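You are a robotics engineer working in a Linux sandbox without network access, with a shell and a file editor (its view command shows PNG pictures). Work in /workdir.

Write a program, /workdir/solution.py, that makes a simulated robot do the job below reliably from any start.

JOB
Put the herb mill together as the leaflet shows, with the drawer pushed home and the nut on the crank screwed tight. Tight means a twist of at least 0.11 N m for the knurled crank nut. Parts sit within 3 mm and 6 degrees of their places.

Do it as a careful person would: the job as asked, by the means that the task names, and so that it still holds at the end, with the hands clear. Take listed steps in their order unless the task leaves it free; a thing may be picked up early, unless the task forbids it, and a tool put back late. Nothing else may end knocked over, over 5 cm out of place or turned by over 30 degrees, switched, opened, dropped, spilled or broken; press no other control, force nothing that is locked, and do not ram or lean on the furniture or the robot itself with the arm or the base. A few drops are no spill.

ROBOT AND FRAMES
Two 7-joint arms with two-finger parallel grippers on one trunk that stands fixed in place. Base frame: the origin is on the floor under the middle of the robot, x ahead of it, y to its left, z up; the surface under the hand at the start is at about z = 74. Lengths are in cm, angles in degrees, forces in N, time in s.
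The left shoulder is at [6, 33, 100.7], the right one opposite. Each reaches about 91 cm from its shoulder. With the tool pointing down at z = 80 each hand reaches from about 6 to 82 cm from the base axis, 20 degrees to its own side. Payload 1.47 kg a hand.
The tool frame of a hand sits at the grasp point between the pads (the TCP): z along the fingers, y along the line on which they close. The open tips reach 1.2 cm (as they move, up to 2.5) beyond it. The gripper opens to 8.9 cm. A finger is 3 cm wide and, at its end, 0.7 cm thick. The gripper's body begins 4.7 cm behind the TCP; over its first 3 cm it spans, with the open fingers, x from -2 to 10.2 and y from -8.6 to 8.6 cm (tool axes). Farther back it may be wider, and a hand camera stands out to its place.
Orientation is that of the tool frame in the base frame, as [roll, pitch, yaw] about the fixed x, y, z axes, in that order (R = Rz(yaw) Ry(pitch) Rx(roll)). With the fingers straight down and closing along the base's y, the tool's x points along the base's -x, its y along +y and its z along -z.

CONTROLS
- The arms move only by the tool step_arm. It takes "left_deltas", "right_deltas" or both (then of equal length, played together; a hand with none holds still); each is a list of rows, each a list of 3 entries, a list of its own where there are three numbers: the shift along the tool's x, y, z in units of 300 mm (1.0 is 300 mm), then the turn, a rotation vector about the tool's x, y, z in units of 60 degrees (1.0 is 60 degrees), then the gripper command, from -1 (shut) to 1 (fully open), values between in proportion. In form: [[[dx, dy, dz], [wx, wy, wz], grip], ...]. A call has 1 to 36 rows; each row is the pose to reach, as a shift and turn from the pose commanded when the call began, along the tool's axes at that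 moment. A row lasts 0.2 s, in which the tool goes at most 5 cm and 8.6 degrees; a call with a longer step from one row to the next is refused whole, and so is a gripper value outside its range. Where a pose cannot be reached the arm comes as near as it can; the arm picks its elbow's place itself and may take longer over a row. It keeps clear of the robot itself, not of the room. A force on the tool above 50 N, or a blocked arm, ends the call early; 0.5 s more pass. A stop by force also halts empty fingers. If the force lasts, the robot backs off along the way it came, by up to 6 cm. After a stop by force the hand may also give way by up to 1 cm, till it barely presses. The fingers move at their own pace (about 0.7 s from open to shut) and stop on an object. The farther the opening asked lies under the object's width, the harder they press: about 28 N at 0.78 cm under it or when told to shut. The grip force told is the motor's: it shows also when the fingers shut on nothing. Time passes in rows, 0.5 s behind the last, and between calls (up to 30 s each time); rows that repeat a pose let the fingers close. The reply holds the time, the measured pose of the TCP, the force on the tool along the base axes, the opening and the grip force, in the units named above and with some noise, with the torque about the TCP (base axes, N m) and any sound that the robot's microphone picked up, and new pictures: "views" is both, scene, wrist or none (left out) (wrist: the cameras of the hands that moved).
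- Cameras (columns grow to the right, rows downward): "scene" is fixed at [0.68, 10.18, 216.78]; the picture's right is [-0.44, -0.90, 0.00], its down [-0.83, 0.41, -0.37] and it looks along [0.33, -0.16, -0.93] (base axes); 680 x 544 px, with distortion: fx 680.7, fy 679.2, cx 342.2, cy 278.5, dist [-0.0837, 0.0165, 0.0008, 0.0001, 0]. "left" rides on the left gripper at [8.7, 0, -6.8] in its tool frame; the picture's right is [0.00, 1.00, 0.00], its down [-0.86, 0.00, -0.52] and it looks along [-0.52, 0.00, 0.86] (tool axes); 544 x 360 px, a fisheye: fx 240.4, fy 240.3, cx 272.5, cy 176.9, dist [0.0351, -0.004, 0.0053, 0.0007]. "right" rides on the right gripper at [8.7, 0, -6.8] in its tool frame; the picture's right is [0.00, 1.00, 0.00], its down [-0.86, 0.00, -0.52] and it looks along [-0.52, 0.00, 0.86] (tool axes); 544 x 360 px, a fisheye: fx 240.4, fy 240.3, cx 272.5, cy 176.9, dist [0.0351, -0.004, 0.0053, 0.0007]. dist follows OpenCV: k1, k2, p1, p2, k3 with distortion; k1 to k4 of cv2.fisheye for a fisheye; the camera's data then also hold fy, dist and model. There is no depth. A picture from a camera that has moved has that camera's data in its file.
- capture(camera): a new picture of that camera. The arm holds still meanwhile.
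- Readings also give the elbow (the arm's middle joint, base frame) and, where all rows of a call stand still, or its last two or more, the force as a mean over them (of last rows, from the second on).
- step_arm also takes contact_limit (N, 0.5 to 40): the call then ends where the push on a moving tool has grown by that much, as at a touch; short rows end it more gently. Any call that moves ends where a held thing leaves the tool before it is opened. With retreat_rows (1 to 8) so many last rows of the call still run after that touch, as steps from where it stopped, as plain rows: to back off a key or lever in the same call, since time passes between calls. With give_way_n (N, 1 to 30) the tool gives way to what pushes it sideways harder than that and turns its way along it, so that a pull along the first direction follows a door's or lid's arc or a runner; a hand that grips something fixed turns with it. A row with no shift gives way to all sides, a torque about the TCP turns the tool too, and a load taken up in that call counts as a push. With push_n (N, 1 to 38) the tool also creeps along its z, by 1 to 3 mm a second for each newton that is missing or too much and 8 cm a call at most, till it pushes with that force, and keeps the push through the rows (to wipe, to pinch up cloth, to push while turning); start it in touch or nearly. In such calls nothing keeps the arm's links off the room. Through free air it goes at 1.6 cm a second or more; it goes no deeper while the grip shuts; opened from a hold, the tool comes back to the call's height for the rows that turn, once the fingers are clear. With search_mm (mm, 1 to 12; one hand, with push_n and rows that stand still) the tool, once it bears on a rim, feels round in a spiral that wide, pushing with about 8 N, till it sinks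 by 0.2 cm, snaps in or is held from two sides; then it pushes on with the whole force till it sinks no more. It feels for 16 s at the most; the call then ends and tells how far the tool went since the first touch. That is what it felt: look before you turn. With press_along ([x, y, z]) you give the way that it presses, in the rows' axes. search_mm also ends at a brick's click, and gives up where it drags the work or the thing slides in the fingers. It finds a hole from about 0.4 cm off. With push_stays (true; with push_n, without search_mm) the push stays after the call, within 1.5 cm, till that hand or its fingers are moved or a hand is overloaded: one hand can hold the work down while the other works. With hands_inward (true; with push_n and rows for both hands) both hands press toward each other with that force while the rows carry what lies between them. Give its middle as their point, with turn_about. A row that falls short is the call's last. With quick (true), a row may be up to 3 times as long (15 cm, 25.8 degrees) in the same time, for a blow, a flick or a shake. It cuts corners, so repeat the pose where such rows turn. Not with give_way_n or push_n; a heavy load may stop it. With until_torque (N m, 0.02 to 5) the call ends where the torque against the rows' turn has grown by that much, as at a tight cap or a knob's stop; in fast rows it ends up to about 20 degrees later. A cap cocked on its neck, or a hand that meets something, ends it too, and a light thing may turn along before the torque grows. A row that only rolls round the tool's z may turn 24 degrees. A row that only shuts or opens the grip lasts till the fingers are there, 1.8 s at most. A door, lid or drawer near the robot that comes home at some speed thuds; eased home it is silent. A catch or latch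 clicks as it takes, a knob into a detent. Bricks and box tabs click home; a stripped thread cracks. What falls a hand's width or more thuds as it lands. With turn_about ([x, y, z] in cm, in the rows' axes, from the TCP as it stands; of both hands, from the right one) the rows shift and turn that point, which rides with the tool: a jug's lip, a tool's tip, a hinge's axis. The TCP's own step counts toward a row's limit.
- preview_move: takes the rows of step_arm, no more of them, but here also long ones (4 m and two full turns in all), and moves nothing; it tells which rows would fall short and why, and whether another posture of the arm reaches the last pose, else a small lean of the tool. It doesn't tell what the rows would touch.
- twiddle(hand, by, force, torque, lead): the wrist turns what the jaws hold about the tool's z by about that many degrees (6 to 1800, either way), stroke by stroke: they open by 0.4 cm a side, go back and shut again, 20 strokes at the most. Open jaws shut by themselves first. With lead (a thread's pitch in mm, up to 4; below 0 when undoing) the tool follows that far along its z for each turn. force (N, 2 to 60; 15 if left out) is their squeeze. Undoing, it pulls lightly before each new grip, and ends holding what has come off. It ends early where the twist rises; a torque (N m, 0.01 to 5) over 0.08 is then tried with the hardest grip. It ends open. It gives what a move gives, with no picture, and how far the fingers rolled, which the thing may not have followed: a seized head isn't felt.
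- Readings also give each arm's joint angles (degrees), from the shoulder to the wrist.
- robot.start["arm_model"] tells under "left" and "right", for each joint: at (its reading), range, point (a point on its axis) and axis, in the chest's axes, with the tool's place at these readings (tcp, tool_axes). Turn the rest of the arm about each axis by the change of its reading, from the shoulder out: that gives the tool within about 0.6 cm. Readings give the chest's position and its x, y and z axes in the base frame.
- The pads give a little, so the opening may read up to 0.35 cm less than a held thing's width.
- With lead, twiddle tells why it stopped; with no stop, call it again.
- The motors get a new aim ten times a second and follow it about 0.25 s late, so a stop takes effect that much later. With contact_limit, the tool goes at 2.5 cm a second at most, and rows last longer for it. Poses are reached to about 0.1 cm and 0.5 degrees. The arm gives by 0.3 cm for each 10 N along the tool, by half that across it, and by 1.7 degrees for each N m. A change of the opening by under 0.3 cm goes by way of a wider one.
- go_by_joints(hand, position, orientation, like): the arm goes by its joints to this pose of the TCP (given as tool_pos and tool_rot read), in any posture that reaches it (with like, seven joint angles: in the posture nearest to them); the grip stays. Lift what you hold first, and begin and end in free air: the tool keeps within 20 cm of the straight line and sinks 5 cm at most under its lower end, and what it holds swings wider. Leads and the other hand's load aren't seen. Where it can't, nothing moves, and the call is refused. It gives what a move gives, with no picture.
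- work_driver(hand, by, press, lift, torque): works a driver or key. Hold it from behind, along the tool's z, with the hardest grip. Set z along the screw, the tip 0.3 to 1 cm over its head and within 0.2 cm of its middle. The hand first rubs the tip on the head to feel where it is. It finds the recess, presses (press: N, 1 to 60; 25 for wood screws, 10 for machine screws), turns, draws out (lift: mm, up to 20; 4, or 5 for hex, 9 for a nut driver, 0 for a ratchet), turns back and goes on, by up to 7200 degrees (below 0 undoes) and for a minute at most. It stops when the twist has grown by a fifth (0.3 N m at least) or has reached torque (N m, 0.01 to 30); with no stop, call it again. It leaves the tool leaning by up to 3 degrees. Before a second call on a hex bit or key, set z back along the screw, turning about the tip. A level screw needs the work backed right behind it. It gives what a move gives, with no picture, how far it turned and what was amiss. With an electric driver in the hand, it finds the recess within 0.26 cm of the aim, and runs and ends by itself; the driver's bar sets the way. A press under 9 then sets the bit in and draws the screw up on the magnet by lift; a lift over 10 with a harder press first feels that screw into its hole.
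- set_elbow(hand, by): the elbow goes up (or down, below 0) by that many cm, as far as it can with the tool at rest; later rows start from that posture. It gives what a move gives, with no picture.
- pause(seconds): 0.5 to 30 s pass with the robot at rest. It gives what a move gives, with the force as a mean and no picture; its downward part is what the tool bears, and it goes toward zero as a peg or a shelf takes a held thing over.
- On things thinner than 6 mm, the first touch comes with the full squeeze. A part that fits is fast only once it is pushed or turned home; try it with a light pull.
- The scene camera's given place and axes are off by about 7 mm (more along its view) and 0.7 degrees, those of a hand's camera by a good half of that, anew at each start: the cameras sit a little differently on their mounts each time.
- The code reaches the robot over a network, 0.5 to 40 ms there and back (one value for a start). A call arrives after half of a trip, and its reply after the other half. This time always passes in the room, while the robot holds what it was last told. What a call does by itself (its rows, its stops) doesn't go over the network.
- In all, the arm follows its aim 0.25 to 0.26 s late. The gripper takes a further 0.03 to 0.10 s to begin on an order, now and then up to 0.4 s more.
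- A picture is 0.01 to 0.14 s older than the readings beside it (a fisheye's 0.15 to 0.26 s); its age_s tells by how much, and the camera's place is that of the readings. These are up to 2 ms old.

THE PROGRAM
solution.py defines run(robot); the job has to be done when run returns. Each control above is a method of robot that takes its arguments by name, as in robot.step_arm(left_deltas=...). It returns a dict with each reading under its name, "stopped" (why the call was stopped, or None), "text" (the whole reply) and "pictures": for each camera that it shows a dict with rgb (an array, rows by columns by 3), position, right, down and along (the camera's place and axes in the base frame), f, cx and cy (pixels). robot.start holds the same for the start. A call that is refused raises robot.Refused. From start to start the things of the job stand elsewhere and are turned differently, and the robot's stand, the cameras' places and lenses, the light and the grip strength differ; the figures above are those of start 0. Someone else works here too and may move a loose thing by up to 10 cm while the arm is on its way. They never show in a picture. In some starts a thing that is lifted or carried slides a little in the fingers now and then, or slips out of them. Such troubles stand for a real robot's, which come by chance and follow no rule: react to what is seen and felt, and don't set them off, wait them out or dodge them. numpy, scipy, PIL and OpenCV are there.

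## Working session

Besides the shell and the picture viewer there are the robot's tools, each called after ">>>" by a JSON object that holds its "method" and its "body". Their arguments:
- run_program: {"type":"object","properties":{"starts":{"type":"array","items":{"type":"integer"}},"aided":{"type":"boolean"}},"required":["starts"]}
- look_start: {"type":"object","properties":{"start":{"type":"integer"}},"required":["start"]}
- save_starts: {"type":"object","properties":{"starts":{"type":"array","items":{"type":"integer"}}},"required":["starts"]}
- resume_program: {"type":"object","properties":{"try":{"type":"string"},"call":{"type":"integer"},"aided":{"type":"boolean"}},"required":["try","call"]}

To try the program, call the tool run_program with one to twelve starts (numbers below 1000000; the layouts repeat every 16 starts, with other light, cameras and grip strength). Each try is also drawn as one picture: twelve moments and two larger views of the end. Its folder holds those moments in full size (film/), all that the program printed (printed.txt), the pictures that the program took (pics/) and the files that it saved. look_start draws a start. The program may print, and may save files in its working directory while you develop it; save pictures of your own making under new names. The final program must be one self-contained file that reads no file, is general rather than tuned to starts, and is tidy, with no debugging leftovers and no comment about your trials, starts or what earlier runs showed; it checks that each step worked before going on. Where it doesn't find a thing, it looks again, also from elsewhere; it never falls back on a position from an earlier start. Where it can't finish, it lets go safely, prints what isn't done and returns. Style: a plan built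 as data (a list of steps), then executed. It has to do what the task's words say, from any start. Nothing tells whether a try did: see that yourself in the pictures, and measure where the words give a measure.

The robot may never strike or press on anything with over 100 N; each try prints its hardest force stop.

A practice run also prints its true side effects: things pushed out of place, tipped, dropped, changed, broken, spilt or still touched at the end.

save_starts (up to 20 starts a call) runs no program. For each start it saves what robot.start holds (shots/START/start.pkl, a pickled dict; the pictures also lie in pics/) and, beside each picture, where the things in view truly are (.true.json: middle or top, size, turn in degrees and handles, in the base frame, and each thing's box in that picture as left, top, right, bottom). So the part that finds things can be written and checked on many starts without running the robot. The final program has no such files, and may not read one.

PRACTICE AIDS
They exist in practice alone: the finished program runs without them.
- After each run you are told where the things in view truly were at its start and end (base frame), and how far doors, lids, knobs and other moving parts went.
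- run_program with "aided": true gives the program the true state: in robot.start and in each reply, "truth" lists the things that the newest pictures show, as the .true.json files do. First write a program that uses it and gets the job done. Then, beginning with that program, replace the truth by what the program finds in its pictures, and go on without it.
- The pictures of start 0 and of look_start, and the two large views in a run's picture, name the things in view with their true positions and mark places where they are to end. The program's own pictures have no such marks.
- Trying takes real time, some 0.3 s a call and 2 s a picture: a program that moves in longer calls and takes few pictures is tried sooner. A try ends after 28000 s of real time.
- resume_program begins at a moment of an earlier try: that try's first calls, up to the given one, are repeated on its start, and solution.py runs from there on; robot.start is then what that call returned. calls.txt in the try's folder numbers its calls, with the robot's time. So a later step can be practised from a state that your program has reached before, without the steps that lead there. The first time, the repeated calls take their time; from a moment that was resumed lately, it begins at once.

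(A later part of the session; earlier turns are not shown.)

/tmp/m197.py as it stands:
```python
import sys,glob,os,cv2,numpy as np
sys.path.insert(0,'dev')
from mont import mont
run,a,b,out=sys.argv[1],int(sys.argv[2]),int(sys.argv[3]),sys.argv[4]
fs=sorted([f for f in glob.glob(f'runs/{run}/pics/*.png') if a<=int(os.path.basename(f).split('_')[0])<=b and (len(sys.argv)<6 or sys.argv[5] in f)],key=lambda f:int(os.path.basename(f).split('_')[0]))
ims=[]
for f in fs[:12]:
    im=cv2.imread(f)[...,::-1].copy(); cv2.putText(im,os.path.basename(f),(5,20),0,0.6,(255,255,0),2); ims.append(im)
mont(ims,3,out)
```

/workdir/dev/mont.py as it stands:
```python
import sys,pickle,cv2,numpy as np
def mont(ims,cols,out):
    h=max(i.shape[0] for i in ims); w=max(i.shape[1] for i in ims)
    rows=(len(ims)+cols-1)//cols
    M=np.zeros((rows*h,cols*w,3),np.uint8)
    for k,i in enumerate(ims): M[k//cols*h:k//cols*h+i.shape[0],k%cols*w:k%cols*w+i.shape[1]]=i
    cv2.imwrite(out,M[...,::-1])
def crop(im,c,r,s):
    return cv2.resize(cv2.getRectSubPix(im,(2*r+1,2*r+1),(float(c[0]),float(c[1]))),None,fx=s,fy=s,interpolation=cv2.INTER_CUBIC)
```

```bash
cd /workdir && cat src/6_planning.py
```

```text
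# ------------------------------------------------------------------------------------- planning

HOVER, TRAVEL_GAP, SHOVES = 5.0, 2.0, (5, 9)
MARGIN_COSTS = {1.5: 0, 0.75: 8, 0.3: 25, 0: 60}
LEANS = (0, 8, 16, 24, 32, 45, 58, 70, 90, 110, 122, 135, 148, 164, 180)
TIPPINGS = (0, 20, 35, 72, 80, 90, 180)
DRAWER_RELEASE = 3.9
BLOCKER_BEARINGS = (105, 95, 115, 85, 125, 75, 135)


def dip(heights, points):
    """How far some points lie under the top of the things on the table."""
    return float(np.max(heights[cells_of(points)] - points[:, 2]))


def lift_needed(heights, hand, tool, cloud):
    """How far the arm, or a cloud of points that rides with the tool, dips into the things on the table."""
    forearm = forearm_of(hand, tool)
    low = forearm[forearm[:, 2] < TABLE + TALLEST_MILL + 3]
    return dip(heights, np.vstack([place(tool, cloud), low, flank_of(hand, tool)]))


def plan_route(heights, hand, line, cloud, keep_low):
    """Rows that follow a line of poses but pass over everything, straight or in a bow round what is tall."""
    start, goal = line[0], line[-1]
    across = np.cross(origin(goal) - origin(start), UP)
    apart = np.abs(np.subtract.outer(range(len(line)), range(len(line))))
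    routes = []
    for bow in (0, 0.2, -0.2, 0.4, -0.4):
        poses = [shift(*bow * np.sin(np.pi * i / (len(line) - 1)) * across) @ pose for i, pose in enumerate(line)]
        levels = np.array([pose[2, 3] for pose in poses])
        floors = np.full(len(poses), min(levels)) if keep_low else levels
        needs = np.maximum(levels + [lift_needed(heights, hand, pose, cloud) + TRAVEL_GAP for pose in poses], floors)
        needs[[0, -1]] = np.maximum(needs[[0, -1]], levels[[0, -1]])
        needs = np.max(needs - 2.5 * np.maximum(apart - 1, 0), axis=1)
        poses = [shift(z=need - level) @ pose for pose, need, level in zip(poses, needs, levels)]
        beyond = sum(norm(wrist_of(hand, pose)) > MOST_STRETCH or not reachable(hand, pose) for pose in poses)
        routes.append((10 * abs(bow) + np.mean(needs) + np.max(needs) + 3 * beyond, poses))
    poses = min(routes, key=lambda route: route[0])[1]
    stops = [start, poses[0], *poses, poses[-1], goal, goal]
    return [row for a, b in zip(stops, stops[1:]) for row in between(a, b, 4.6, 8.3)]


def aimed(target, distance, orientation):
    """The tool pose in an orientation from which the camera faces a target."""
    eye = orientation @ MOUNT
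    return shift(*target - distance * eye[:3, 2] - origin(eye)) @ orientation


def plan_viewpoint(scene, hand, target, distance, subject, turned, lean):
    """The free pose nearest to the wish from which, if at all, nothing but the subject stands before the target."""
    heights, screens = scene.ceiling(), scene.heights(0.5, subject)
    ahead, tools = bearing(hand, target), []
    options = product((0, 2, 4, 7, 10, 14), range(-120, 121, 30), range(0, 70, 5))
    for further, by, tipped in sorted(options, key=lambda o: 4 * o[0] + abs(o[1]) / 3 + abs(o[2] - lean)):
        tool = aimed(target, distance + further, pointing(ahead + turned + by, leaning(tipped, ahead)))
        if reachable(hand, tool) and lift_needed(heights, hand, tool, hand_cloud(FULL_OPENING)) < -TRAVEL_GAP:
            sight = target + np.linspace(0.12, 1, 60)[:, None] * (origin(tool @ MOUNT) - target)
            if dip(screens, sight) < 0:
                return tool
            tools.append(tool)
    if not tools:
        raise Setback(f"the {hand} hand finds no place to look from")
    return tools[0]


@dataclass
class Grasp:
    """A part in a hand: tool is the tool's pose in the part's frame, goal the pose the part is taken to.

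    sag is how much lower than that the part may hang.
    """
    name: str
    hand: str
    grip: Grip
    tool: np.ndarray
    goal: np.ndarray = None
    sag: float = 0.0

    def cloud(self):
        skin = place(inverse(self.tool), SHAPES[self.name].skin(0.4))
        return np.vstack([skin, 2 * skin + (0, 0, self.sag / 2)]) if self.sag else skin

    def clears_part(self):
        hand = place(self.tool, np.vstack([hand_cloud(self.grip.opening), hand_cloud(self.grip.width + 0.4)]))
        return not SHAPES[self.name].holds(hand[norm(hand) < 14], 0.05).any()


@lru_cache(maxsize=None)
def grasps_of(name, fitting):
    """Each way to hold a part, as (cost, grip, the tool's pose in the part's frame)."""
    part, grasps = PARTS[name], []
    leans = sorted({side * lean for lean in LEANS for side in (1, -1) if lean <= part.lean or not fitting})
    for rank, grip in enumerate(part.grips):
        for yaw, lean, aside, depth in product(grip.yaws, leans, (0, 0.9, -0.9), DEPTHS):
            cost = 12 * rank + 12 * abs(aside) + 25 * (DEPTHS[0] - depth)
            if not fitting or (grip.fits and (lean or not cost)):
                grasps.append((cost, grip, grip.tool(yaw, lean, aside, depth)))
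    return grasps


def approach_of(name, goal, fitting):
    """The poses that a part passes on its last stretch to a goal."""
    if not fitting:
        return [goal, shift(z=HOVER) @ goal]
    part = PARTS[name]
    entry = goal @ shift(*-(part.lead_in + 1.5) * np.array(part.way))
    return [goal @ shift(y=-DRAWER_RELEASE) if name == DRAWER else goal, entry, shift(z=1.5) @ entry]


def can_deliver(hand, grip, tool, poses, heights, spare=0.0):
    return (all(reachable(hand, pose @ tool, spare) for pose in poses)
            and all(lift_needed(heights, hand, pose @ tool, hand_cloud(grip.opening)) < -0.05 for pose in poses))


def can_raise(pose):
    """Whether some hand can take a part that lies on its side from the end that belongs on top."""
    top = heading(pose[:3, 2])
    tool = shift(*origin(pose) + 3 * UP) @ pointing(top, leaning(32, top + 180))
    return any(reachable(hand, shift(z=HOVER) @ tool, 1) for hand in HANDS)


def plan_goal(grasp, goals, heights, fitting, tipping=0):
    """The best of some goals to which a grasp can take its part. tipping tilts the part about the pads."""
    name, hand, tool = grasp.name, grasp.hand, grasp.tool
    if tipping:
        tip_over = min((turn(*side * tipping * tool[:3, 1]) for side in (1, -1)), key=lambda by: (by @ tool)[2, 2])
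        if place(resting(name, tip_over) @ tool, hand_cloud(grasp.grip.opening))[:, 2].min() < TABLE:
            return None
        goals = [(cost, lying(name, tip_over, *place(goal, SHAPES[name].middle)[:2], yaw_of(goal)))
                 for cost, goal in goals]
        goals = [(cost, goal) for cost, goal in goals if tipping != 90 or can_raise(goal)]
    for _, goal in sorted(goals, key=lambda goal: goal[0] + abs(twist(hand, goal[1] @ tool)) / 25):
        if can_deliver(hand, grasp.grip, tool, approach_of(name, goal, fitting), heights):
            return goal
    return None


def free_grasps(scene, name, hands, fitting):
    """The grasps for which there is room where the part lies, best first."""
    pose, options = scene.pose(name), []
    on_axis = norm((origin(pose) - origin(scene.pose(BODY)))[:2]) < 1
    around = {margin: scene.heights(margin, [name, *scene.mill()] if on_axis else [name]) for margin in MARGIN_COSTS}
    for hand, (cost, grip, tool) in product(hands, grasps_of(name, fitting)):
        at = pose @ tool
        if at[2, 2] < -0.5 and abs(at[2, 1]) < 0.5 and reachable(hand, at) and reachable(hand, shift(z=HOVER) @ at):
            cost += angle_between(at[:3, 2], -UP) + 30 * abs(at[2, 1])
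            cost += abs(twist(hand, at)) / 25 + norm(wrist_of(hand, at)) / 4
            options += [(cost + extra, margin, Grasp(name, hand, grip, tool)) for margin, extra in MARGIN_COSTS.items()]
    seen = set()
    for _, margin, grasp in sorted(options, key=lambda option: option[0]):
        hand, grip, at, key = grasp.hand, grasp.grip, pose @ grasp.tool, (grasp.hand, id(grasp.tool))
        clouds = map(hand_cloud, (grip.opening, (grip.opening + grip.width) / 2, grip.width))
        if key not in seen and all(lift_needed(around[margin], hand, at, cloud) < -0.05 for cloud in clouds):
            seen.add(key)
            if grasp.clears_part():
                yield grasp


def plan_grasp(scene, name, goals, fitting):
    """The best grasp that is free both at the part and at one of the goals listed for its hand.

    A part that has fallen over is set down as nearly upright as the hand can turn it in one go.
    """
    heights = scene.heights(0.75, [name, *scene.mill()] if fitting else [name])
    tilt = 0 if fitting or name == SPINDLE else tilt_of(scene.pose(name))
    for tipping in (angle for angle in TIPPINGS if angle < tilt - 30 or angle == 90 * round(tilt / 90)):
        for grasp in free_grasps(scene, name, goals, fitting):
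            grasp.goal = plan_goal(grasp, goals[grasp.hand], heights, fitting, tipping)
            if grasp.goal is not None:
                return grasp
    return None


def hands_for(name):
    """The right hand screws the nut, since the left one has to block the crank."""
    return ("right",) if name == NUT else HANDS


def fitters(name, body, heights, spare=0.0):
    """The hands that can fit a part with the body in a pose."""
    grip = PARTS[name].grips[0]
    upright = [(grip, grip.tool(yaw)) for yaw in grip.yaws]
    seat = seats_of(name, body)[0]
    return [hand for hand in hands_for(name)
            if any(can_deliver(hand, *grasp, approach_of(name, seat, True), heights, spare) for grasp in upright)]


def elbow_room(free):
    """How far each cell is from the nearest one that is not free."""
    return cv2.distanceTransform(np.uint8(free), cv2.DIST_L2, 5) * CELL


def plan_spots(scene, name, site, keep_out):
    """Bare places from which a part can be taken and fitted, for each hand that might bring it there."""
    shape, heights = SHAPES[name], scene.heights(0.75, [name])
    takers = fitters(name, site, scene.heights(0.75, [name, *scene.movable()]))
    attitude = PARTS[name].fallen[0] if name == SPINDLE else np.eye(4)
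    grasps = [grasp for grasp in grasps_of(name, True) if (attitude @ grasp[2])[2, 2] < -0.85
              and abs((attitude @ grasp[2])[2, 1]) < 0.1]

    def handy(pose):
        return any(can_deliver(hand, grip, tool, approach_of(name, pose, False), heights, spare=1)
                   and any(reachable(hand, seat @ tool) for seat in seats_of(name, site))
                   for hand, (_, grip, tool) in product(takers, grasps))

    radius = norm(((shape.points - shape.middle) @ attitude[:3, :3].T)[:, :2]).max()
    room = elbow_room(scene.bare & (heights < TABLE + 0.1) & ~keep_out) - radius
    ranges = {hand: norm((CELLS - SHOULDER[hand])[..., :2]) for hand in HANDS}
    fair = (room > 1.8) & (elbow_room(heights < TABLE + 7) > 12) & (elbow_room(heights < TABLE + WALL_TOP) > 24)
    fair &= np.any([np.abs(ranges[hand] - 48) < 14 for hand in takers], axis=0)
    distances = norm((CELLS - place(scene.pose(name), shape.middle))[..., :2])
    spots = {hand: [] for hand in HANDS}
    for hand in HANDS:
        costs = distances / 4 + 2 * np.maximum(5 - room, 0) + np.abs(ranges[hand] - 52) / 4
        costs[~fair | (np.abs(ranges[hand] - 50) > 16) | (SIDE[hand] * CELLS[..., 1] < 4 - MOST_CROSSING)] = np.inf
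        for _ in range(4):
            cell = np.unravel_index(costs.argmin(), GRID)
            if np.isfinite(costs[cell]):
                poses = [lying(name, attitude, *CELLS[cell][:2], yaw) for yaw in range(0, 360, 30)]
                spots[hand] += [(costs[cell], pose) for pose in poses if handy(pose)]
                costs[norm(CELLS - CELLS[cell]) < 7] = np.inf
        if name == SPINDLE and norm(origin(scene.pose(name)) - origin(scene.stand)) > 1:
            spots[hand] += [(0, scene.stand @ turn(z=yaw)) for yaw in ROUND]
    return spots


def plan_shove(scene, name):
    """Shut fingers push a part that no hand can take further into the open. Returns (hand, start, end)."""
    points, fingers = place(scene.pose(name), SHAPES[name].points), hand_cloud(0.0)
    middle, floor = points.mean(axis=0), points[:, 2].min()
    others, everything = scene.heights(0.3, [name]), scene.heights(0.3)
    room = np.minimum(elbow_room(scene.table & (others < TABLE + 2)), 12)
    leans = [np.zeros(3)] + [leaning(angle, way) for angle in (20, 40) for way in range(0, 360, 45)]

    def cost(way, length):
        track = points + np.linspace(1, length, 8)[:, None, None] * towards(way)
        return 60 * np.mean(others[cells_of(track)] > floor + 0.2) - room[cells_of(track[-1])].mean()

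    for way, length in sorted(product(range(0, 360, 15), SHOVES), key=lambda option: cost(*option))[:30]:
        in_line = points[np.abs((points - middle) @ towards(way + 90)) < 0.8]
        behind = middle + (np.min((in_line - middle) @ towards(way), initial=0) - 2) * towards(way)
        for lean, yaw, rise in product(leans, SQUARELY, (0.25, 1.2)):
            start = shift(*behind[:2]) @ pointing(way + yaw, lean) @ shift(z=-tip(0))
            start = shift(z=floor + rise - place(start, fingers)[:, 2].min()) @ start
            end = shift(*length * towards(way)) @ start
            if floor + rise + 0.4 < in_line[:, 2].max(initial=0) and dip(everything, place(start, fingers)) < 0:
                for hand in HANDS:
                    if (all(reachable(hand, shift(z=z) @ pose) for pose in (start, end) for z in (0, HOVER))
                            and all(lift_needed(others, hand, at, fingers) < 0 for at in between(start, end, 1, 8))):
                        return hand, start, end
    raise Setback(f"no hand can get at the {name}")


def work_area(body, site):
    """The cells that the body crosses on its way to the site, and those the drawer needs in front of it."""
    base = Box(6.6, 6.6, 0).corners()
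    runway = Box(5, (-19, -6), 0).corners()
    return area_of(np.vstack([place(body, base), place(site, base)]), 2) | area_of(place(site, runway), 2)


def in_the_way(scene, area, spared=()):
    return [name for name in scene.loose()
            if name not in spared and area[cells_of(place(scene.pose(name), SHAPES[name].points))].any()]


PUSH_OPENING, PUSH_SLACK = 6.0, 2.4


def plan_push(body, site, heights):
    """Open fingers hook behind a side or a corner of the body's top and draw it. Returns (hand, start, end)."""
    line = origin(site) - origin(body)
    yaw = heading(-line) + wrap(yaw_of(body) - heading(-line), 45)
    edge = 7.7 - PUSH_OPENING / 2 if abs(wrap(yaw - yaw_of(body), 90)) > 20 else 5.45
    behind = origin(body) + (edge + 0.7) * towards(yaw) + BODY_TOP * UP
    start = shift(*behind) @ pointing(yaw, leaning(24, yaw)) @ shift(x=1.47)
    end = shift(*line * (1 + PUSH_SLACK / norm(line))) @ start
    poses = [shift(z=HOVER) @ start, start, end, shift(z=HOVER) @ end]
    track = [start, *between(start, end, 3, 8)]
    for hand in sorted(HANDS, key=lambda hand: norm(wrist_of(hand, start))):
        if (all(reachable(hand, pose) for pose in poses)
                and all(lift_needed(heights, hand, pose, hand_cloud(PUSH_OPENING)) < 0 for pose in track)):
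            return hand, start, end
    return None


def plan_site(scene):
    """Where to build the mill: a place near the body at which both hands can work. Returns (site, push)."""
    body = scene.pose(BODY)
    fixed = scene.heights(0.75, scene.movable())
    spindle = [SPINDLE] if is_flat(scene.pose(SPINDLE)) else []

    def workable(site, spare):
        tops = {hand: shift(*origin(site) + 26.5 * UP) @ pointing(bearing(hand, origin(site))) for hand in HANDS}
        return all(reachable(hand, top, spare) for hand, top in tops.items()) and fitters(DRAWER, site, fixed, spare)

    if workable(body, 0.3):
        return body, None
    options = []
    for x, y in product(range(42, 63, 2), range(-14, 15, 2)):
        site = standing(x, y, yaw_of(body))
        distance, takers = norm(origin(site) - origin(body)), workable(site, 2.0)
        if distance > 1.5 and takers:
            base = Box(6.6, 6.6, 0).corners()
            track = area_of(np.vstack([place(body, base), place(site, base)]), 0.5) & ~area_of(place(body, base), 0.75)
            push = plan_push(body, site, fixed)
            if push and (scene.ground[track] == TABLE).all() and scene.table[track].all():
                crowd = len(in_the_way(scene, work_area(body, site), spindle))
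                handover = nearest_hand(origin(scene.pose(DRAWER))) not in takers
                options.append((distance + 6 * (crowd + handover), site, push))
    if not options:
        raise Setback("there is no place to build the mill that both hands reach")
    return min(options, key=lambda option: option[0])[1:]
```

```bash
cd /workdir && python /tmp/m197.py 029_start197 213 298 /tmp/a.png left
```

```text
(no output)
```

View /tmp/a.png

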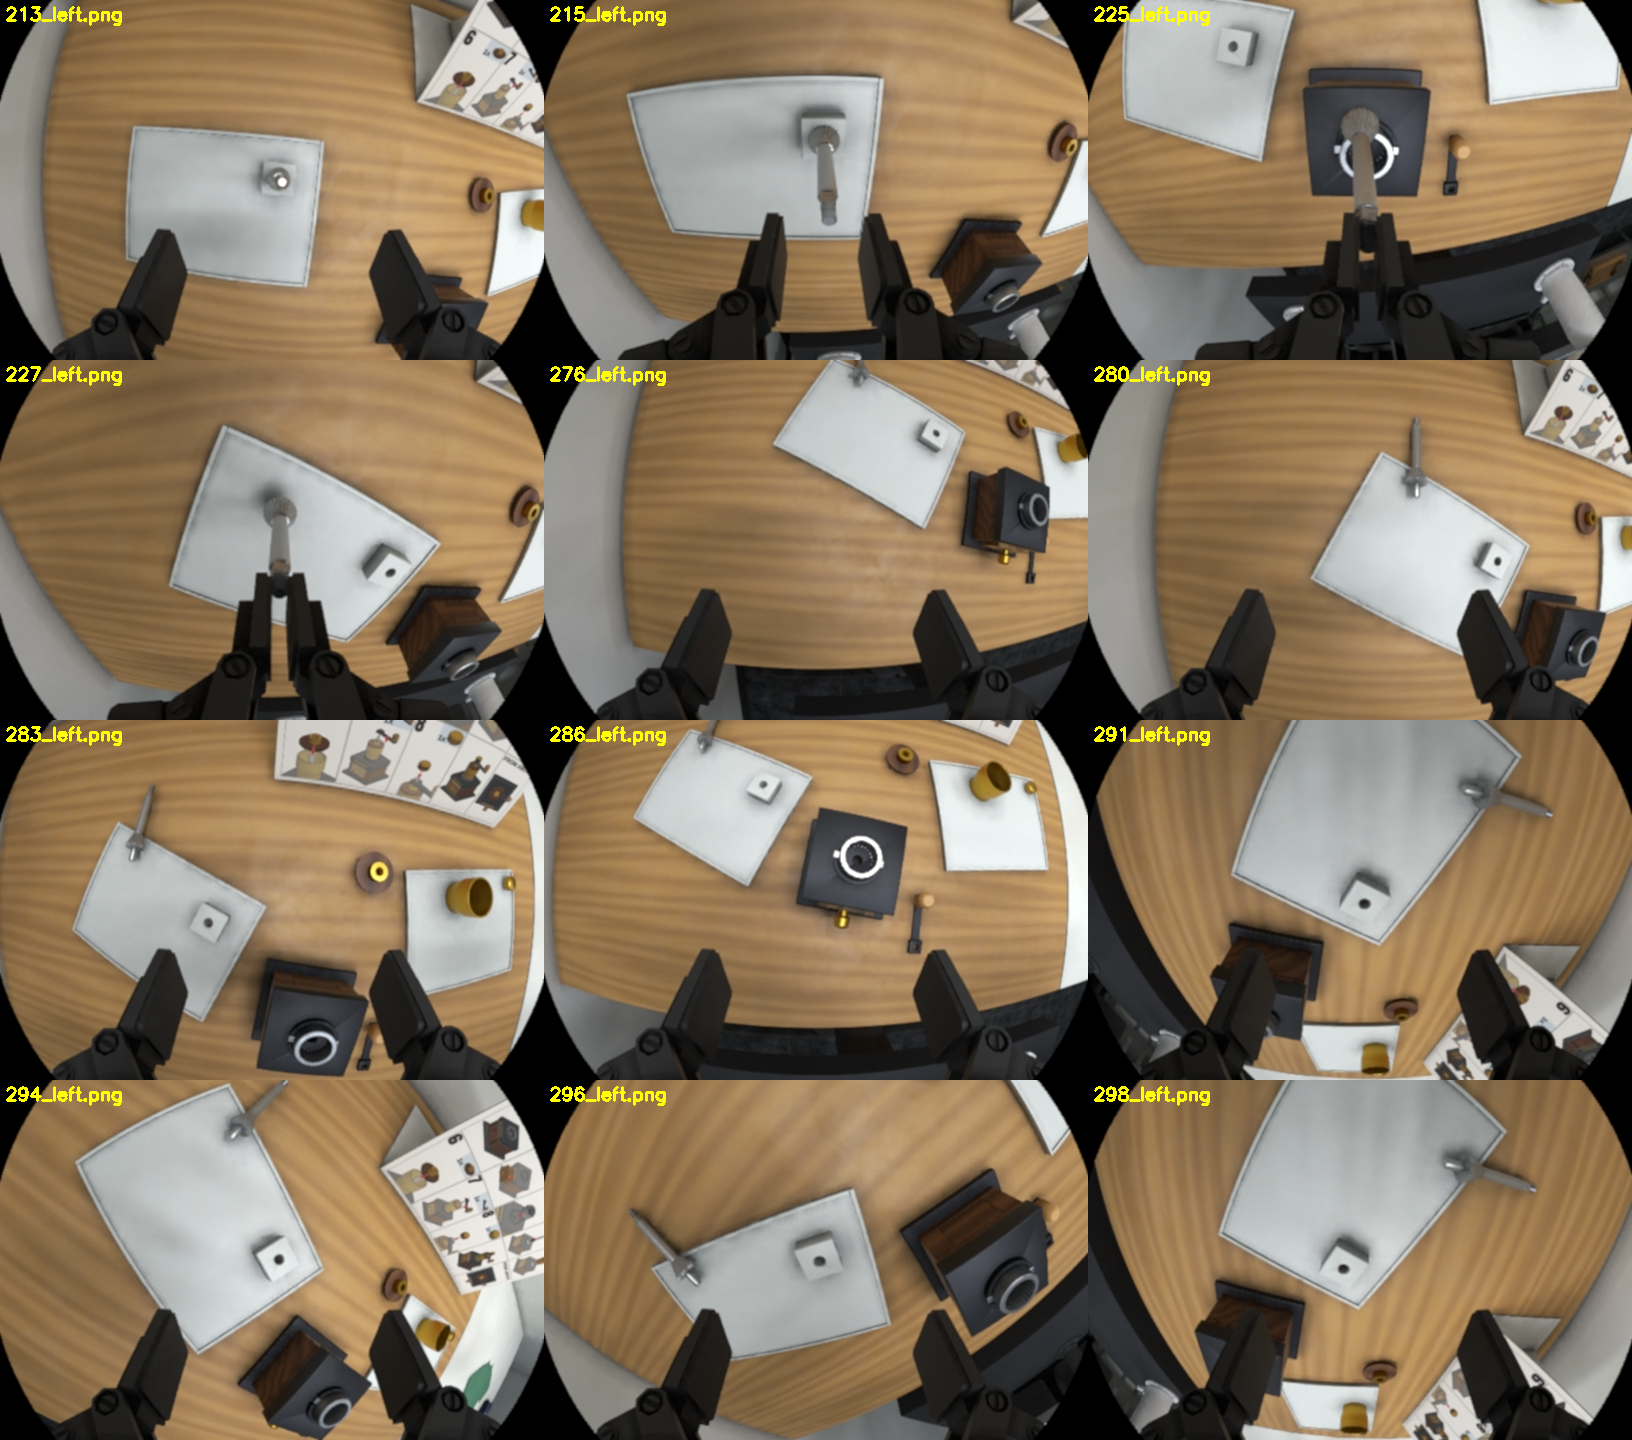

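```bash
cd /workdir && cat src/2b_parts.py src/4_arms.py; grep -n "STAND\|SPINDLE\|BOARD" src/1_core.py src/2_shapes.py
```

```text
# ---------------------------------------------------------------------------- the mill and the hand

BODY, DRAWER, RING, SPINDLE = "body", "drawer", "ring burr", "spindle"
HOPPER, COVER, CRANK, NUT = "hopper", "cover", "crank", "nut"

COLLAR = Lathe([(2.78, 9), (2.78, 9.7)], [(2.35, 9), (2.35, 9.7)], slot=0.5)
LUGS = Box((2.2, 2.85), 0.35, (0, 0.58)), Box((-2.85, -2.2), 0.35, (0, 0.58))

# Each origin is at the foot. The body's mouth and the drawer's knob face -y, the crank's arm is along x.
SHAPES = {
    BODY: Shape(Box(6.58, 6.58, (0, 1.1)), Box(5.18, 5.18, (1.1, 7)), Box(5.45, 5.45, (7, 9)), COLLAR),
    DRAWER: Shape(Box(3.6, (-3.66, -2.91), (0, 4.4)), Box(2.42, (-2.91, 5.55), (0, 0.37)),
                  Box((2.42, 2.8), (-2.91, 6.1), (0, 3.88)), Box((-2.8, -2.42), (-2.91, 6.1), (0, 3.88)),
                  Box(2.42, (5.55, 6.1), (0, 3.88)),
                  Lathe([(0.48, 3.66), (0.48, 4.72), (0.98, 4.73), (0.98, 6.07)], pose=shift(z=2.15) @ turn(x=90))),
    RING: Shape(Lathe([(2.25, 0), (2.25, 2.2)], [(1.58, 0), (1.77, 2.2)]), *LUGS),
    SPINDLE: Shape(Lathe([(0.48, 0), (0.48, 2)]), Lathe([(1.45, 2), (1.45, 2.2), (0.7, 4.1)]),
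                   Lathe([(0.58, 4.1), (0.58, 10.74)]), Box(0.41, 0.41, (10.74, 11.67)),
                   Lathe([(0.38, 11.67), (0.38, 12.85), (0.3, 12.96)])),
    HOPPER: Shape(Lathe([(2.67, 0), (2.67, 1.45), (3, 2.6), (3, 5.6)],
                        [(2.42, 0), (2.42, 0.9), (1.85, 0.91), (1.85, 1.04), (2.38, 1.39), (2.75, 2.6), (2.75, 5.6)])),
    COVER: Shape(Lathe([(2.6, 0), (2.6, 0.57), (3, 0.58), (3, 1.08), (1.31, 1.09), (1.31, 2.44)],
                       [(0.61, 0), (0.61, 2.44)])),
    CRANK: Shape(Box(1.08, (0.48, 1.08), (0, 0.9)), Box(1.08, (-1.08, -0.48), (0, 0.9)),
                 Box((0.48, 1.08), 0.48, (0, 0.9)), Box((-1.08, -0.48), 0.48, (0, 0.9)), Box((1.08, 8), 0.72, (0, 0.3)),
                 Lathe([(1, 0.3), (1.2, 1), (1.2, 3.3), (0.8, 3.8)], pose=shift(x=7.35))),
    NUT: Shape(Lathe([(1, 0), (1, 0.49), (1.4, 0.5), (1.4, 1.47), (1.22, 1.79)], [(0.46, 0), (0.46, 1.4), (0, 1.41)])),
}
STAND = Shape(Lathe([(2.6, -0.2), (2.6, 2)]))
BOARD_FLOOR, BOARD_RIM, STAND_FLOOR, BODY_TOP, TALLEST_PART, TALLEST_MILL = 0.8, 1.1, 1.0, 9.0, 14.0, 22.0
BOARD = Shape(Box(13.5, 10, (0, BOARD_RIM)))
LEAFLET_TOP, WALL_TOP = 27, 40

# The small features that tell how a thing is turned, and the turns to try.
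DETAILS = {BODY: (Shape(COLLAR), (0, 90)), RING: (Shape(*LUGS), range(0, 180, 6))}
DEPTHS = (0.45, 0.15)


@dataclass(frozen=True)
class Grip:
    """A way to take a part: the spot in its own frame that lies between the pads, and the yaws about it."""
    spot: tuple
    width: float
    opening: float
    yaws: tuple = tuple(range(0, 360, 15))
    fits: bool = True

    def tool(self, yaw=0, lean=0, aside=0, depth=DEPTHS[0]):
        """The tool's pose in the part's frame, with the finger tips at some depth beyond the spot."""
        return shift(*self.spot) @ turn(z=yaw) @ turn(y=lean) @ turn(x=180) @ shift(aside, 0, depth - tip(self.width))


@dataclass(frozen=True)
class Part:
    """How a part goes into the mill, in the body's frame, and how it may lie after a fall.

    It begins to enter lead_in before its seat. Within last_gap of the seat it is past every rim.
    """
    seat: tuple
    lead_in: float
    last_gap: float
    yaws: tuple
    grips: tuple
    fallen: tuple = ()
    lean: float = 0
    twists: tuple = ()
    way: tuple = (0, 0, -1)
    nose: tuple = (0, 0, 0)


ROUND, SQUARELY = tuple(range(0, 360, 45)), (0, 90, 180, 270)
ON_SIDE, UPSIDE_DOWN = turn(x=90), turn(x=180)
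PARTS = {
    DRAWER: Part((0, -2.29, 2.2), 9.3, 0.3, (0,),
                 (Grip((0, -1.2, 1.95), 5.6, 8, (90, 270)), Grip((0, 5.83, 2.25), 0.55, 3, (0, 180), fits=False)),
                 (turn(y=90), turn(y=-90), UPSIDE_DOWN), way=(0, 1, 0), nose=(0, 6.1, 0)),
    RING: Part((0, 0, 9), 1.0, 0.35, (0, 180), (Grip((0, 0, 1.35), 4.5, 7),),
               (ON_SIDE, UPSIDE_DOWN), twists=(3, -3, 7, -7)),
    SPINDLE: Part((0, 0, 7), 2.6, 0.8, ROUND,
                  (Grip((0, 0, 8.95), 1.2, 3.6), Grip((0, 0, 6.5), 1.2, 3),
                   Grip((0, 0, 0.3), 1, 3, fits=False), Grip((0, 0, 11.4), 1.1, 3, fits=False)),
                  (turn(x=95.7),), lean=70),
    HOPPER: Part((0, 0, 10.2), 1.3, 0.45, ROUND, (Grip((0, 0, 3.65), 6, 8.4),), (ON_SIDE, UPSIDE_DOWN)),
    COVER: Part((0, 0, 15.2), 5.1, 0.3, ROUND, (Grip((0, 0, 1.75), 2.6, 5), Grip((0, 0, 0.83), 6, 8.4, fits=False)),
                (turn(x=141), UPSIDE_DOWN)),
    CRANK: Part((0, 0, 17.75), 2.5, 0.45, SQUARELY,
                (Grip((0, 0, 0.6), 2.2, 4.7, (0, 180)), Grip((7.35, 0, 1.95), 2.4, 5, fits=False)),
                (ON_SIDE, turn(x=-90), turn(y=160)), twists=(10, -10, 20, 30, 40, -20, -30, -40)),
    NUT: Part((0, 0, 18.68), 1.7, 0.2, ROUND, (Grip((0, 0, 1), 2.8, 5),), (ON_SIDE, UPSIDE_DOWN)),
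}


def seats_of(name, body):
    return [body @ shift(*PARTS[name].seat) @ turn(z=yaw) for yaw in PARTS[name].yaws]


def resting(name, pose, level=TABLE):
    """A pose moved up or down till the part touches a level."""
    return shift(z=level - place(pose, SHAPES[name].points)[:, 2].min()) @ pose


def lying(name, attitude, x, y, yaw, level=TABLE):
    """The pose in which a part rests in some attitude with its middle over a point."""
    return resting(name, standing(x, y, yaw) @ attitude @ shift(*-SHAPES[name].middle), level)


FULL_OPENING = 8.9


def tip(width):
    """How far the finger tips reach beyond the TCP at an opening."""
    return float(np.interp(width, [0.35, 1.46, 3, 4.5, 6, 7.46, 8.9], [2.48, 2.54, 2.5, 2.35, 2.1, 1.74, 1.24]))


def finger_blocks(width):
    """Both fingers with their linkage, in the tool frame."""
    half, end = width / 2, tip(width)
    sizes = [(1.5, 0.8, (end - 3.3, end)), (1.6, 2.0, (end - 4.8, end - 3.3)), (1.7, 4.2, (-4.7, end - 4.8))]
    return [Box(x, sorted((side * half, side * (half + thick))), z) for x, thick, z in sizes for side in (1, -1)]


@lru_cache(maxsize=None)
def hand_cloud(width):
    """Points all over the fingers, knuckles, palm, camera and wrist, in the tool frame."""
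    body = (Box(2.2, 5.3 + 0.4 * width, (-9, -3.4)), Box((-5, 4), 5.5, (-17, -7.7)),
            Box((3, 10.8), 3, (-12.5, -5.5)), Box(5, 5, (-24, -17)))
    return np.vstack([Shape(box).skin(0.6) for box in finger_blocks(width)] + [Shape(box).skin(1.1) for box in body])


# ----------------------------------------------------------------------------------------- arms

SHOULDER = {"left": np.array([6.0, 33.0, 100.7]), "right": np.array([6.0, -33.0, 100.7])}
UPPER_ARM, FOREARM, FOREARM_CRANK, HAND_LENGTH, WRIST_OFFSET = 29.8, 35.1, 12.8, 24.7, 7.6
LEAST_STRETCH, MOST_STRETCH, LEAST_BEND, MOST_TWIST, MOST_CROSSING = 22, 62.8, 12, 125, 20
REST = {hand: shift(56, 44 * SIDE[hand], 103) @ pointing() for hand in HANDS}
REST_JOINTS, WIDEST_ELBOW, WRIST_BULGE = [-12, 6, 0, 99, 0, 75, -12], 46, 13
UNDERSIDE = np.array([(-back, (5 + back / 5) * side, 2 * side ** 2 - 5.5)
                      for back in range(-4, 25) for side in np.linspace(-1, 1, 15)])
SHORT = "the arm does not reach that far"


def bearing(hand, point):
    return heading(point - SHOULDER[hand])


def nearest_hand(point):
    return min(HANDS, key=lambda hand: norm(point - SHOULDER[hand]))


def twist(hand, tool):
    """How far the camera is turned from the direction in which the arm stretches."""
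    return wrap(yaw_and_lean(tool)[0] - bearing(hand, origin(tool)))


def wrist_of(hand, tool):
    """The line from the shoulder to the wrist."""
    arm = origin(tool) - HAND_LENGTH * tool[:3, 2] - SHOULDER[hand]
    across = arm - (arm @ tool[:3, 2]) * tool[:3, 2]
    return arm - WRIST_OFFSET * across / norm(across)


def forearm_slope(wrist):
    """How steeply, in radians, the line from the raised elbow to the wrist rises."""
    stretch = norm(wrist)
    inner = np.arccos(min((stretch ** 2 + FOREARM ** 2 - UPPER_ARM ** 2) / (2 * stretch * FOREARM), 1))
    return np.arcsin(wrist[2] / stretch) - inner


def forearm_of(hand, tool):
    """Points all over the underside of the forearm. They fan out because the elbow may swing aside."""
    wrist = wrist_of(hand, tool)
    slope, ahead = forearm_slope(wrist), heading(wrist)
    axes = np.array([np.cos(slope) * towards(ahead) + np.sin(slope) * UP, towards(ahead + 90), UP])
    return SHOULDER[hand] + wrist + UNDERSIDE @ axes


def flank_of(hand, tool):
    """The point to which the wrist bulges sideways, set so high that only the wall can be in its way."""
    x, y, _ = SHOULDER[hand] + wrist_of(hand, tool)
    return x, y + SIDE[hand] * WRIST_BULGE, TABLE + LEAFLET_TOP + 3


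def reachable(hand, tool, spare=0.0):
    """Whether the arm gets there with its elbow up and its wrist well bent, so that it keeps its posture."""
    wrist = wrist_of(hand, tool)
    if not LEAST_STRETCH < norm(wrist) < MOST_STRETCH - spare or SIDE[hand] * tool[1, 3] < -MOST_CROSSING:
        return False
    slope = forearm_slope(wrist) - np.radians(FOREARM_CRANK)
    below = np.sin(slope) * towards(heading(wrist)) - np.cos(slope) * UP
    return angle_between(tool[:3, 2], below) < 90 - LEAST_BEND and abs(twist(hand, tool)) < MOST_TWIST


def between(start, goal, step, swing):
    """The poses along the shortest way from start to goal."""
    line, rotation = origin(goal) - origin(start), turn_of(inverse(start) @ goal)
    count = int(np.ceil(max(norm(line) / step, norm(rotation) / swing, 1)))
    return [shift(*t * line) @ start @ turn(*t * rotation) for t in np.arange(1, count + 1) / count]


class Arms:
    """Moves the two hands by absolute poses and keeps their latest readings."""

    def __init__(self, robot):
        self.robot = robot
        self.reading = robot.start
        self.aim = {hand: self.pose(hand) for hand in HANDS}
        self.grip = {hand: FULL_OPENING for hand in HANDS}

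    def pose(self, hand):
        roll, pitch, yaw = self.reading[f"{hand}_tool_rot"]
        return shift(*self.reading[f"{hand}_tool_pos"]) @ turn(z=yaw) @ turn(y=pitch) @ turn(x=roll)

    def width(self, hand):
        return self.reading[f"{hand}_grip_width"]

    def sweep(self, hand, goal):
        """The poses from here to a goal, with the wrist turning the way round that its range allows."""
        start, wrist = self.aim[hand], SIDE[hand] * self.reading[f"{hand}_joint angles"][6]
        yaw = wrist + wrap(twist(hand, start) - wrist) + bearing(hand, origin(start))
        roll = twist(hand, goal) + bearing(hand, origin(goal)) - yaw
        lean = yaw_and_lean(start)[1]
        line, tipping = origin(goal) - origin(start), yaw_and_lean(goal)[1] - lean
        count = int(np.ceil(max(norm(line) / 3, np.hypot(norm(tipping), abs(roll) + norm(tipping) / 3) / 8, 1)))
        return [shift(*origin(start) + t * line) @ pointing(yaw + t * roll, lean + t * tipping)
                for t in np.linspace(0, 1, count + 1)]

    def play(self, paths, **options):
        """Runs one list of poses for each hand given. Returns why it ended early, or None."""
        count = max(len(path) for path in paths.values())
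        for first in range(0, count, 36):
            rows = {}
            for hand, path in paths.items():
                poses = [path[min(i, len(path) - 1)] for i in range(first, min(first + 36, count))]
                grip = float(np.clip(2 * self.grip[hand] / FULL_OPENING - 1, -1, 1))
                steps = [inverse(self.aim[hand]) @ pose for pose in poses]
                rows[f"{hand}_deltas"] = [[(origin(step) / 30).tolist(), (turn_of(step) / 60).tolist(), grip]
                                          for step in steps]
            self.reading = self.robot.step_arm(**rows, **options)
            ends = {hand: path[min(first + 36, len(path)) - 1] for hand, path in paths.items()}
            errors = [inverse(end) @ self.pose(hand) for hand, end in ends.items()]
            short = "out of reach" in self.reading["text"] and any(
                norm(origin(error)) > 0.5 or norm(turn_of(error)) > 2 for error in errors)
            stopped = self.reading["stopped"] or (SHORT if short else None)
            yielded = "push_n" in options or "give_way_n" in options
            self.aim.update({hand: self.pose(hand) for hand in paths} if stopped or yielded else ends)
            if stopped:
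                return stopped
        return None

    def move(self, hand, goal, step=3.0, swing=8.0, hold=0, **options):
        return self.play({hand: between(self.aim[hand], goal, step, swing) + hold * [goal]}, **options)

    def nudge(self, hand, by, **options):
        return self.move(hand, shift(*by) @ self.aim[hand], **options)

    def set_grip(self, hand, width):
        self.grip[hand] = width
        self.play({hand: [self.aim[hand]]})

    def home_in(self, hand, goal, lever=(0, 0, 0), loose=np.zeros(3)):
        """Repeats small moves until a point that rides with the tool is in place, except along loose."""
        for _ in range(4):
            self.move(hand, goal, step=1.5)
            error = place(self.pose(hand), lever) - place(goal, lever)
            error -= loose * (error @ loose)
            if norm(error) < 0.05:
                break
            self.aim[hand] = shift(*error * 0.6) @ self.aim[hand]

    def twiddle(self, hand, **options):
        self.reading = self.robot.twiddle(hand=hand, **options)
        self.aim[hand], self.grip[hand] = self.pose(hand), self.width(hand)
        return self.reading["stopped"]

    def winding(self, hand):
        """How far the upper arm has rolled away from its resting posture."""
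        return abs(self.reading[f"{hand}_joint angles"][2])

    def tuck_elbow(self, hand):
        if SIDE[hand] * self.reading[f"{hand}_elbow"][1] > WIDEST_ELBOW:
            self.reading = self.robot.set_elbow(hand=hand, by=10)

    def straighten(self, hand):
        """Gives a resting arm its resting posture back."""
        if self.winding(hand) > 20:
            self.reading = self.robot.go_by_joints(hand=hand, position=origin(REST[hand]).tolist(),
                                                   orientation=[180, 0, 0], like=REST_JOINTS)
            self.aim[hand] = self.pose(hand)
```

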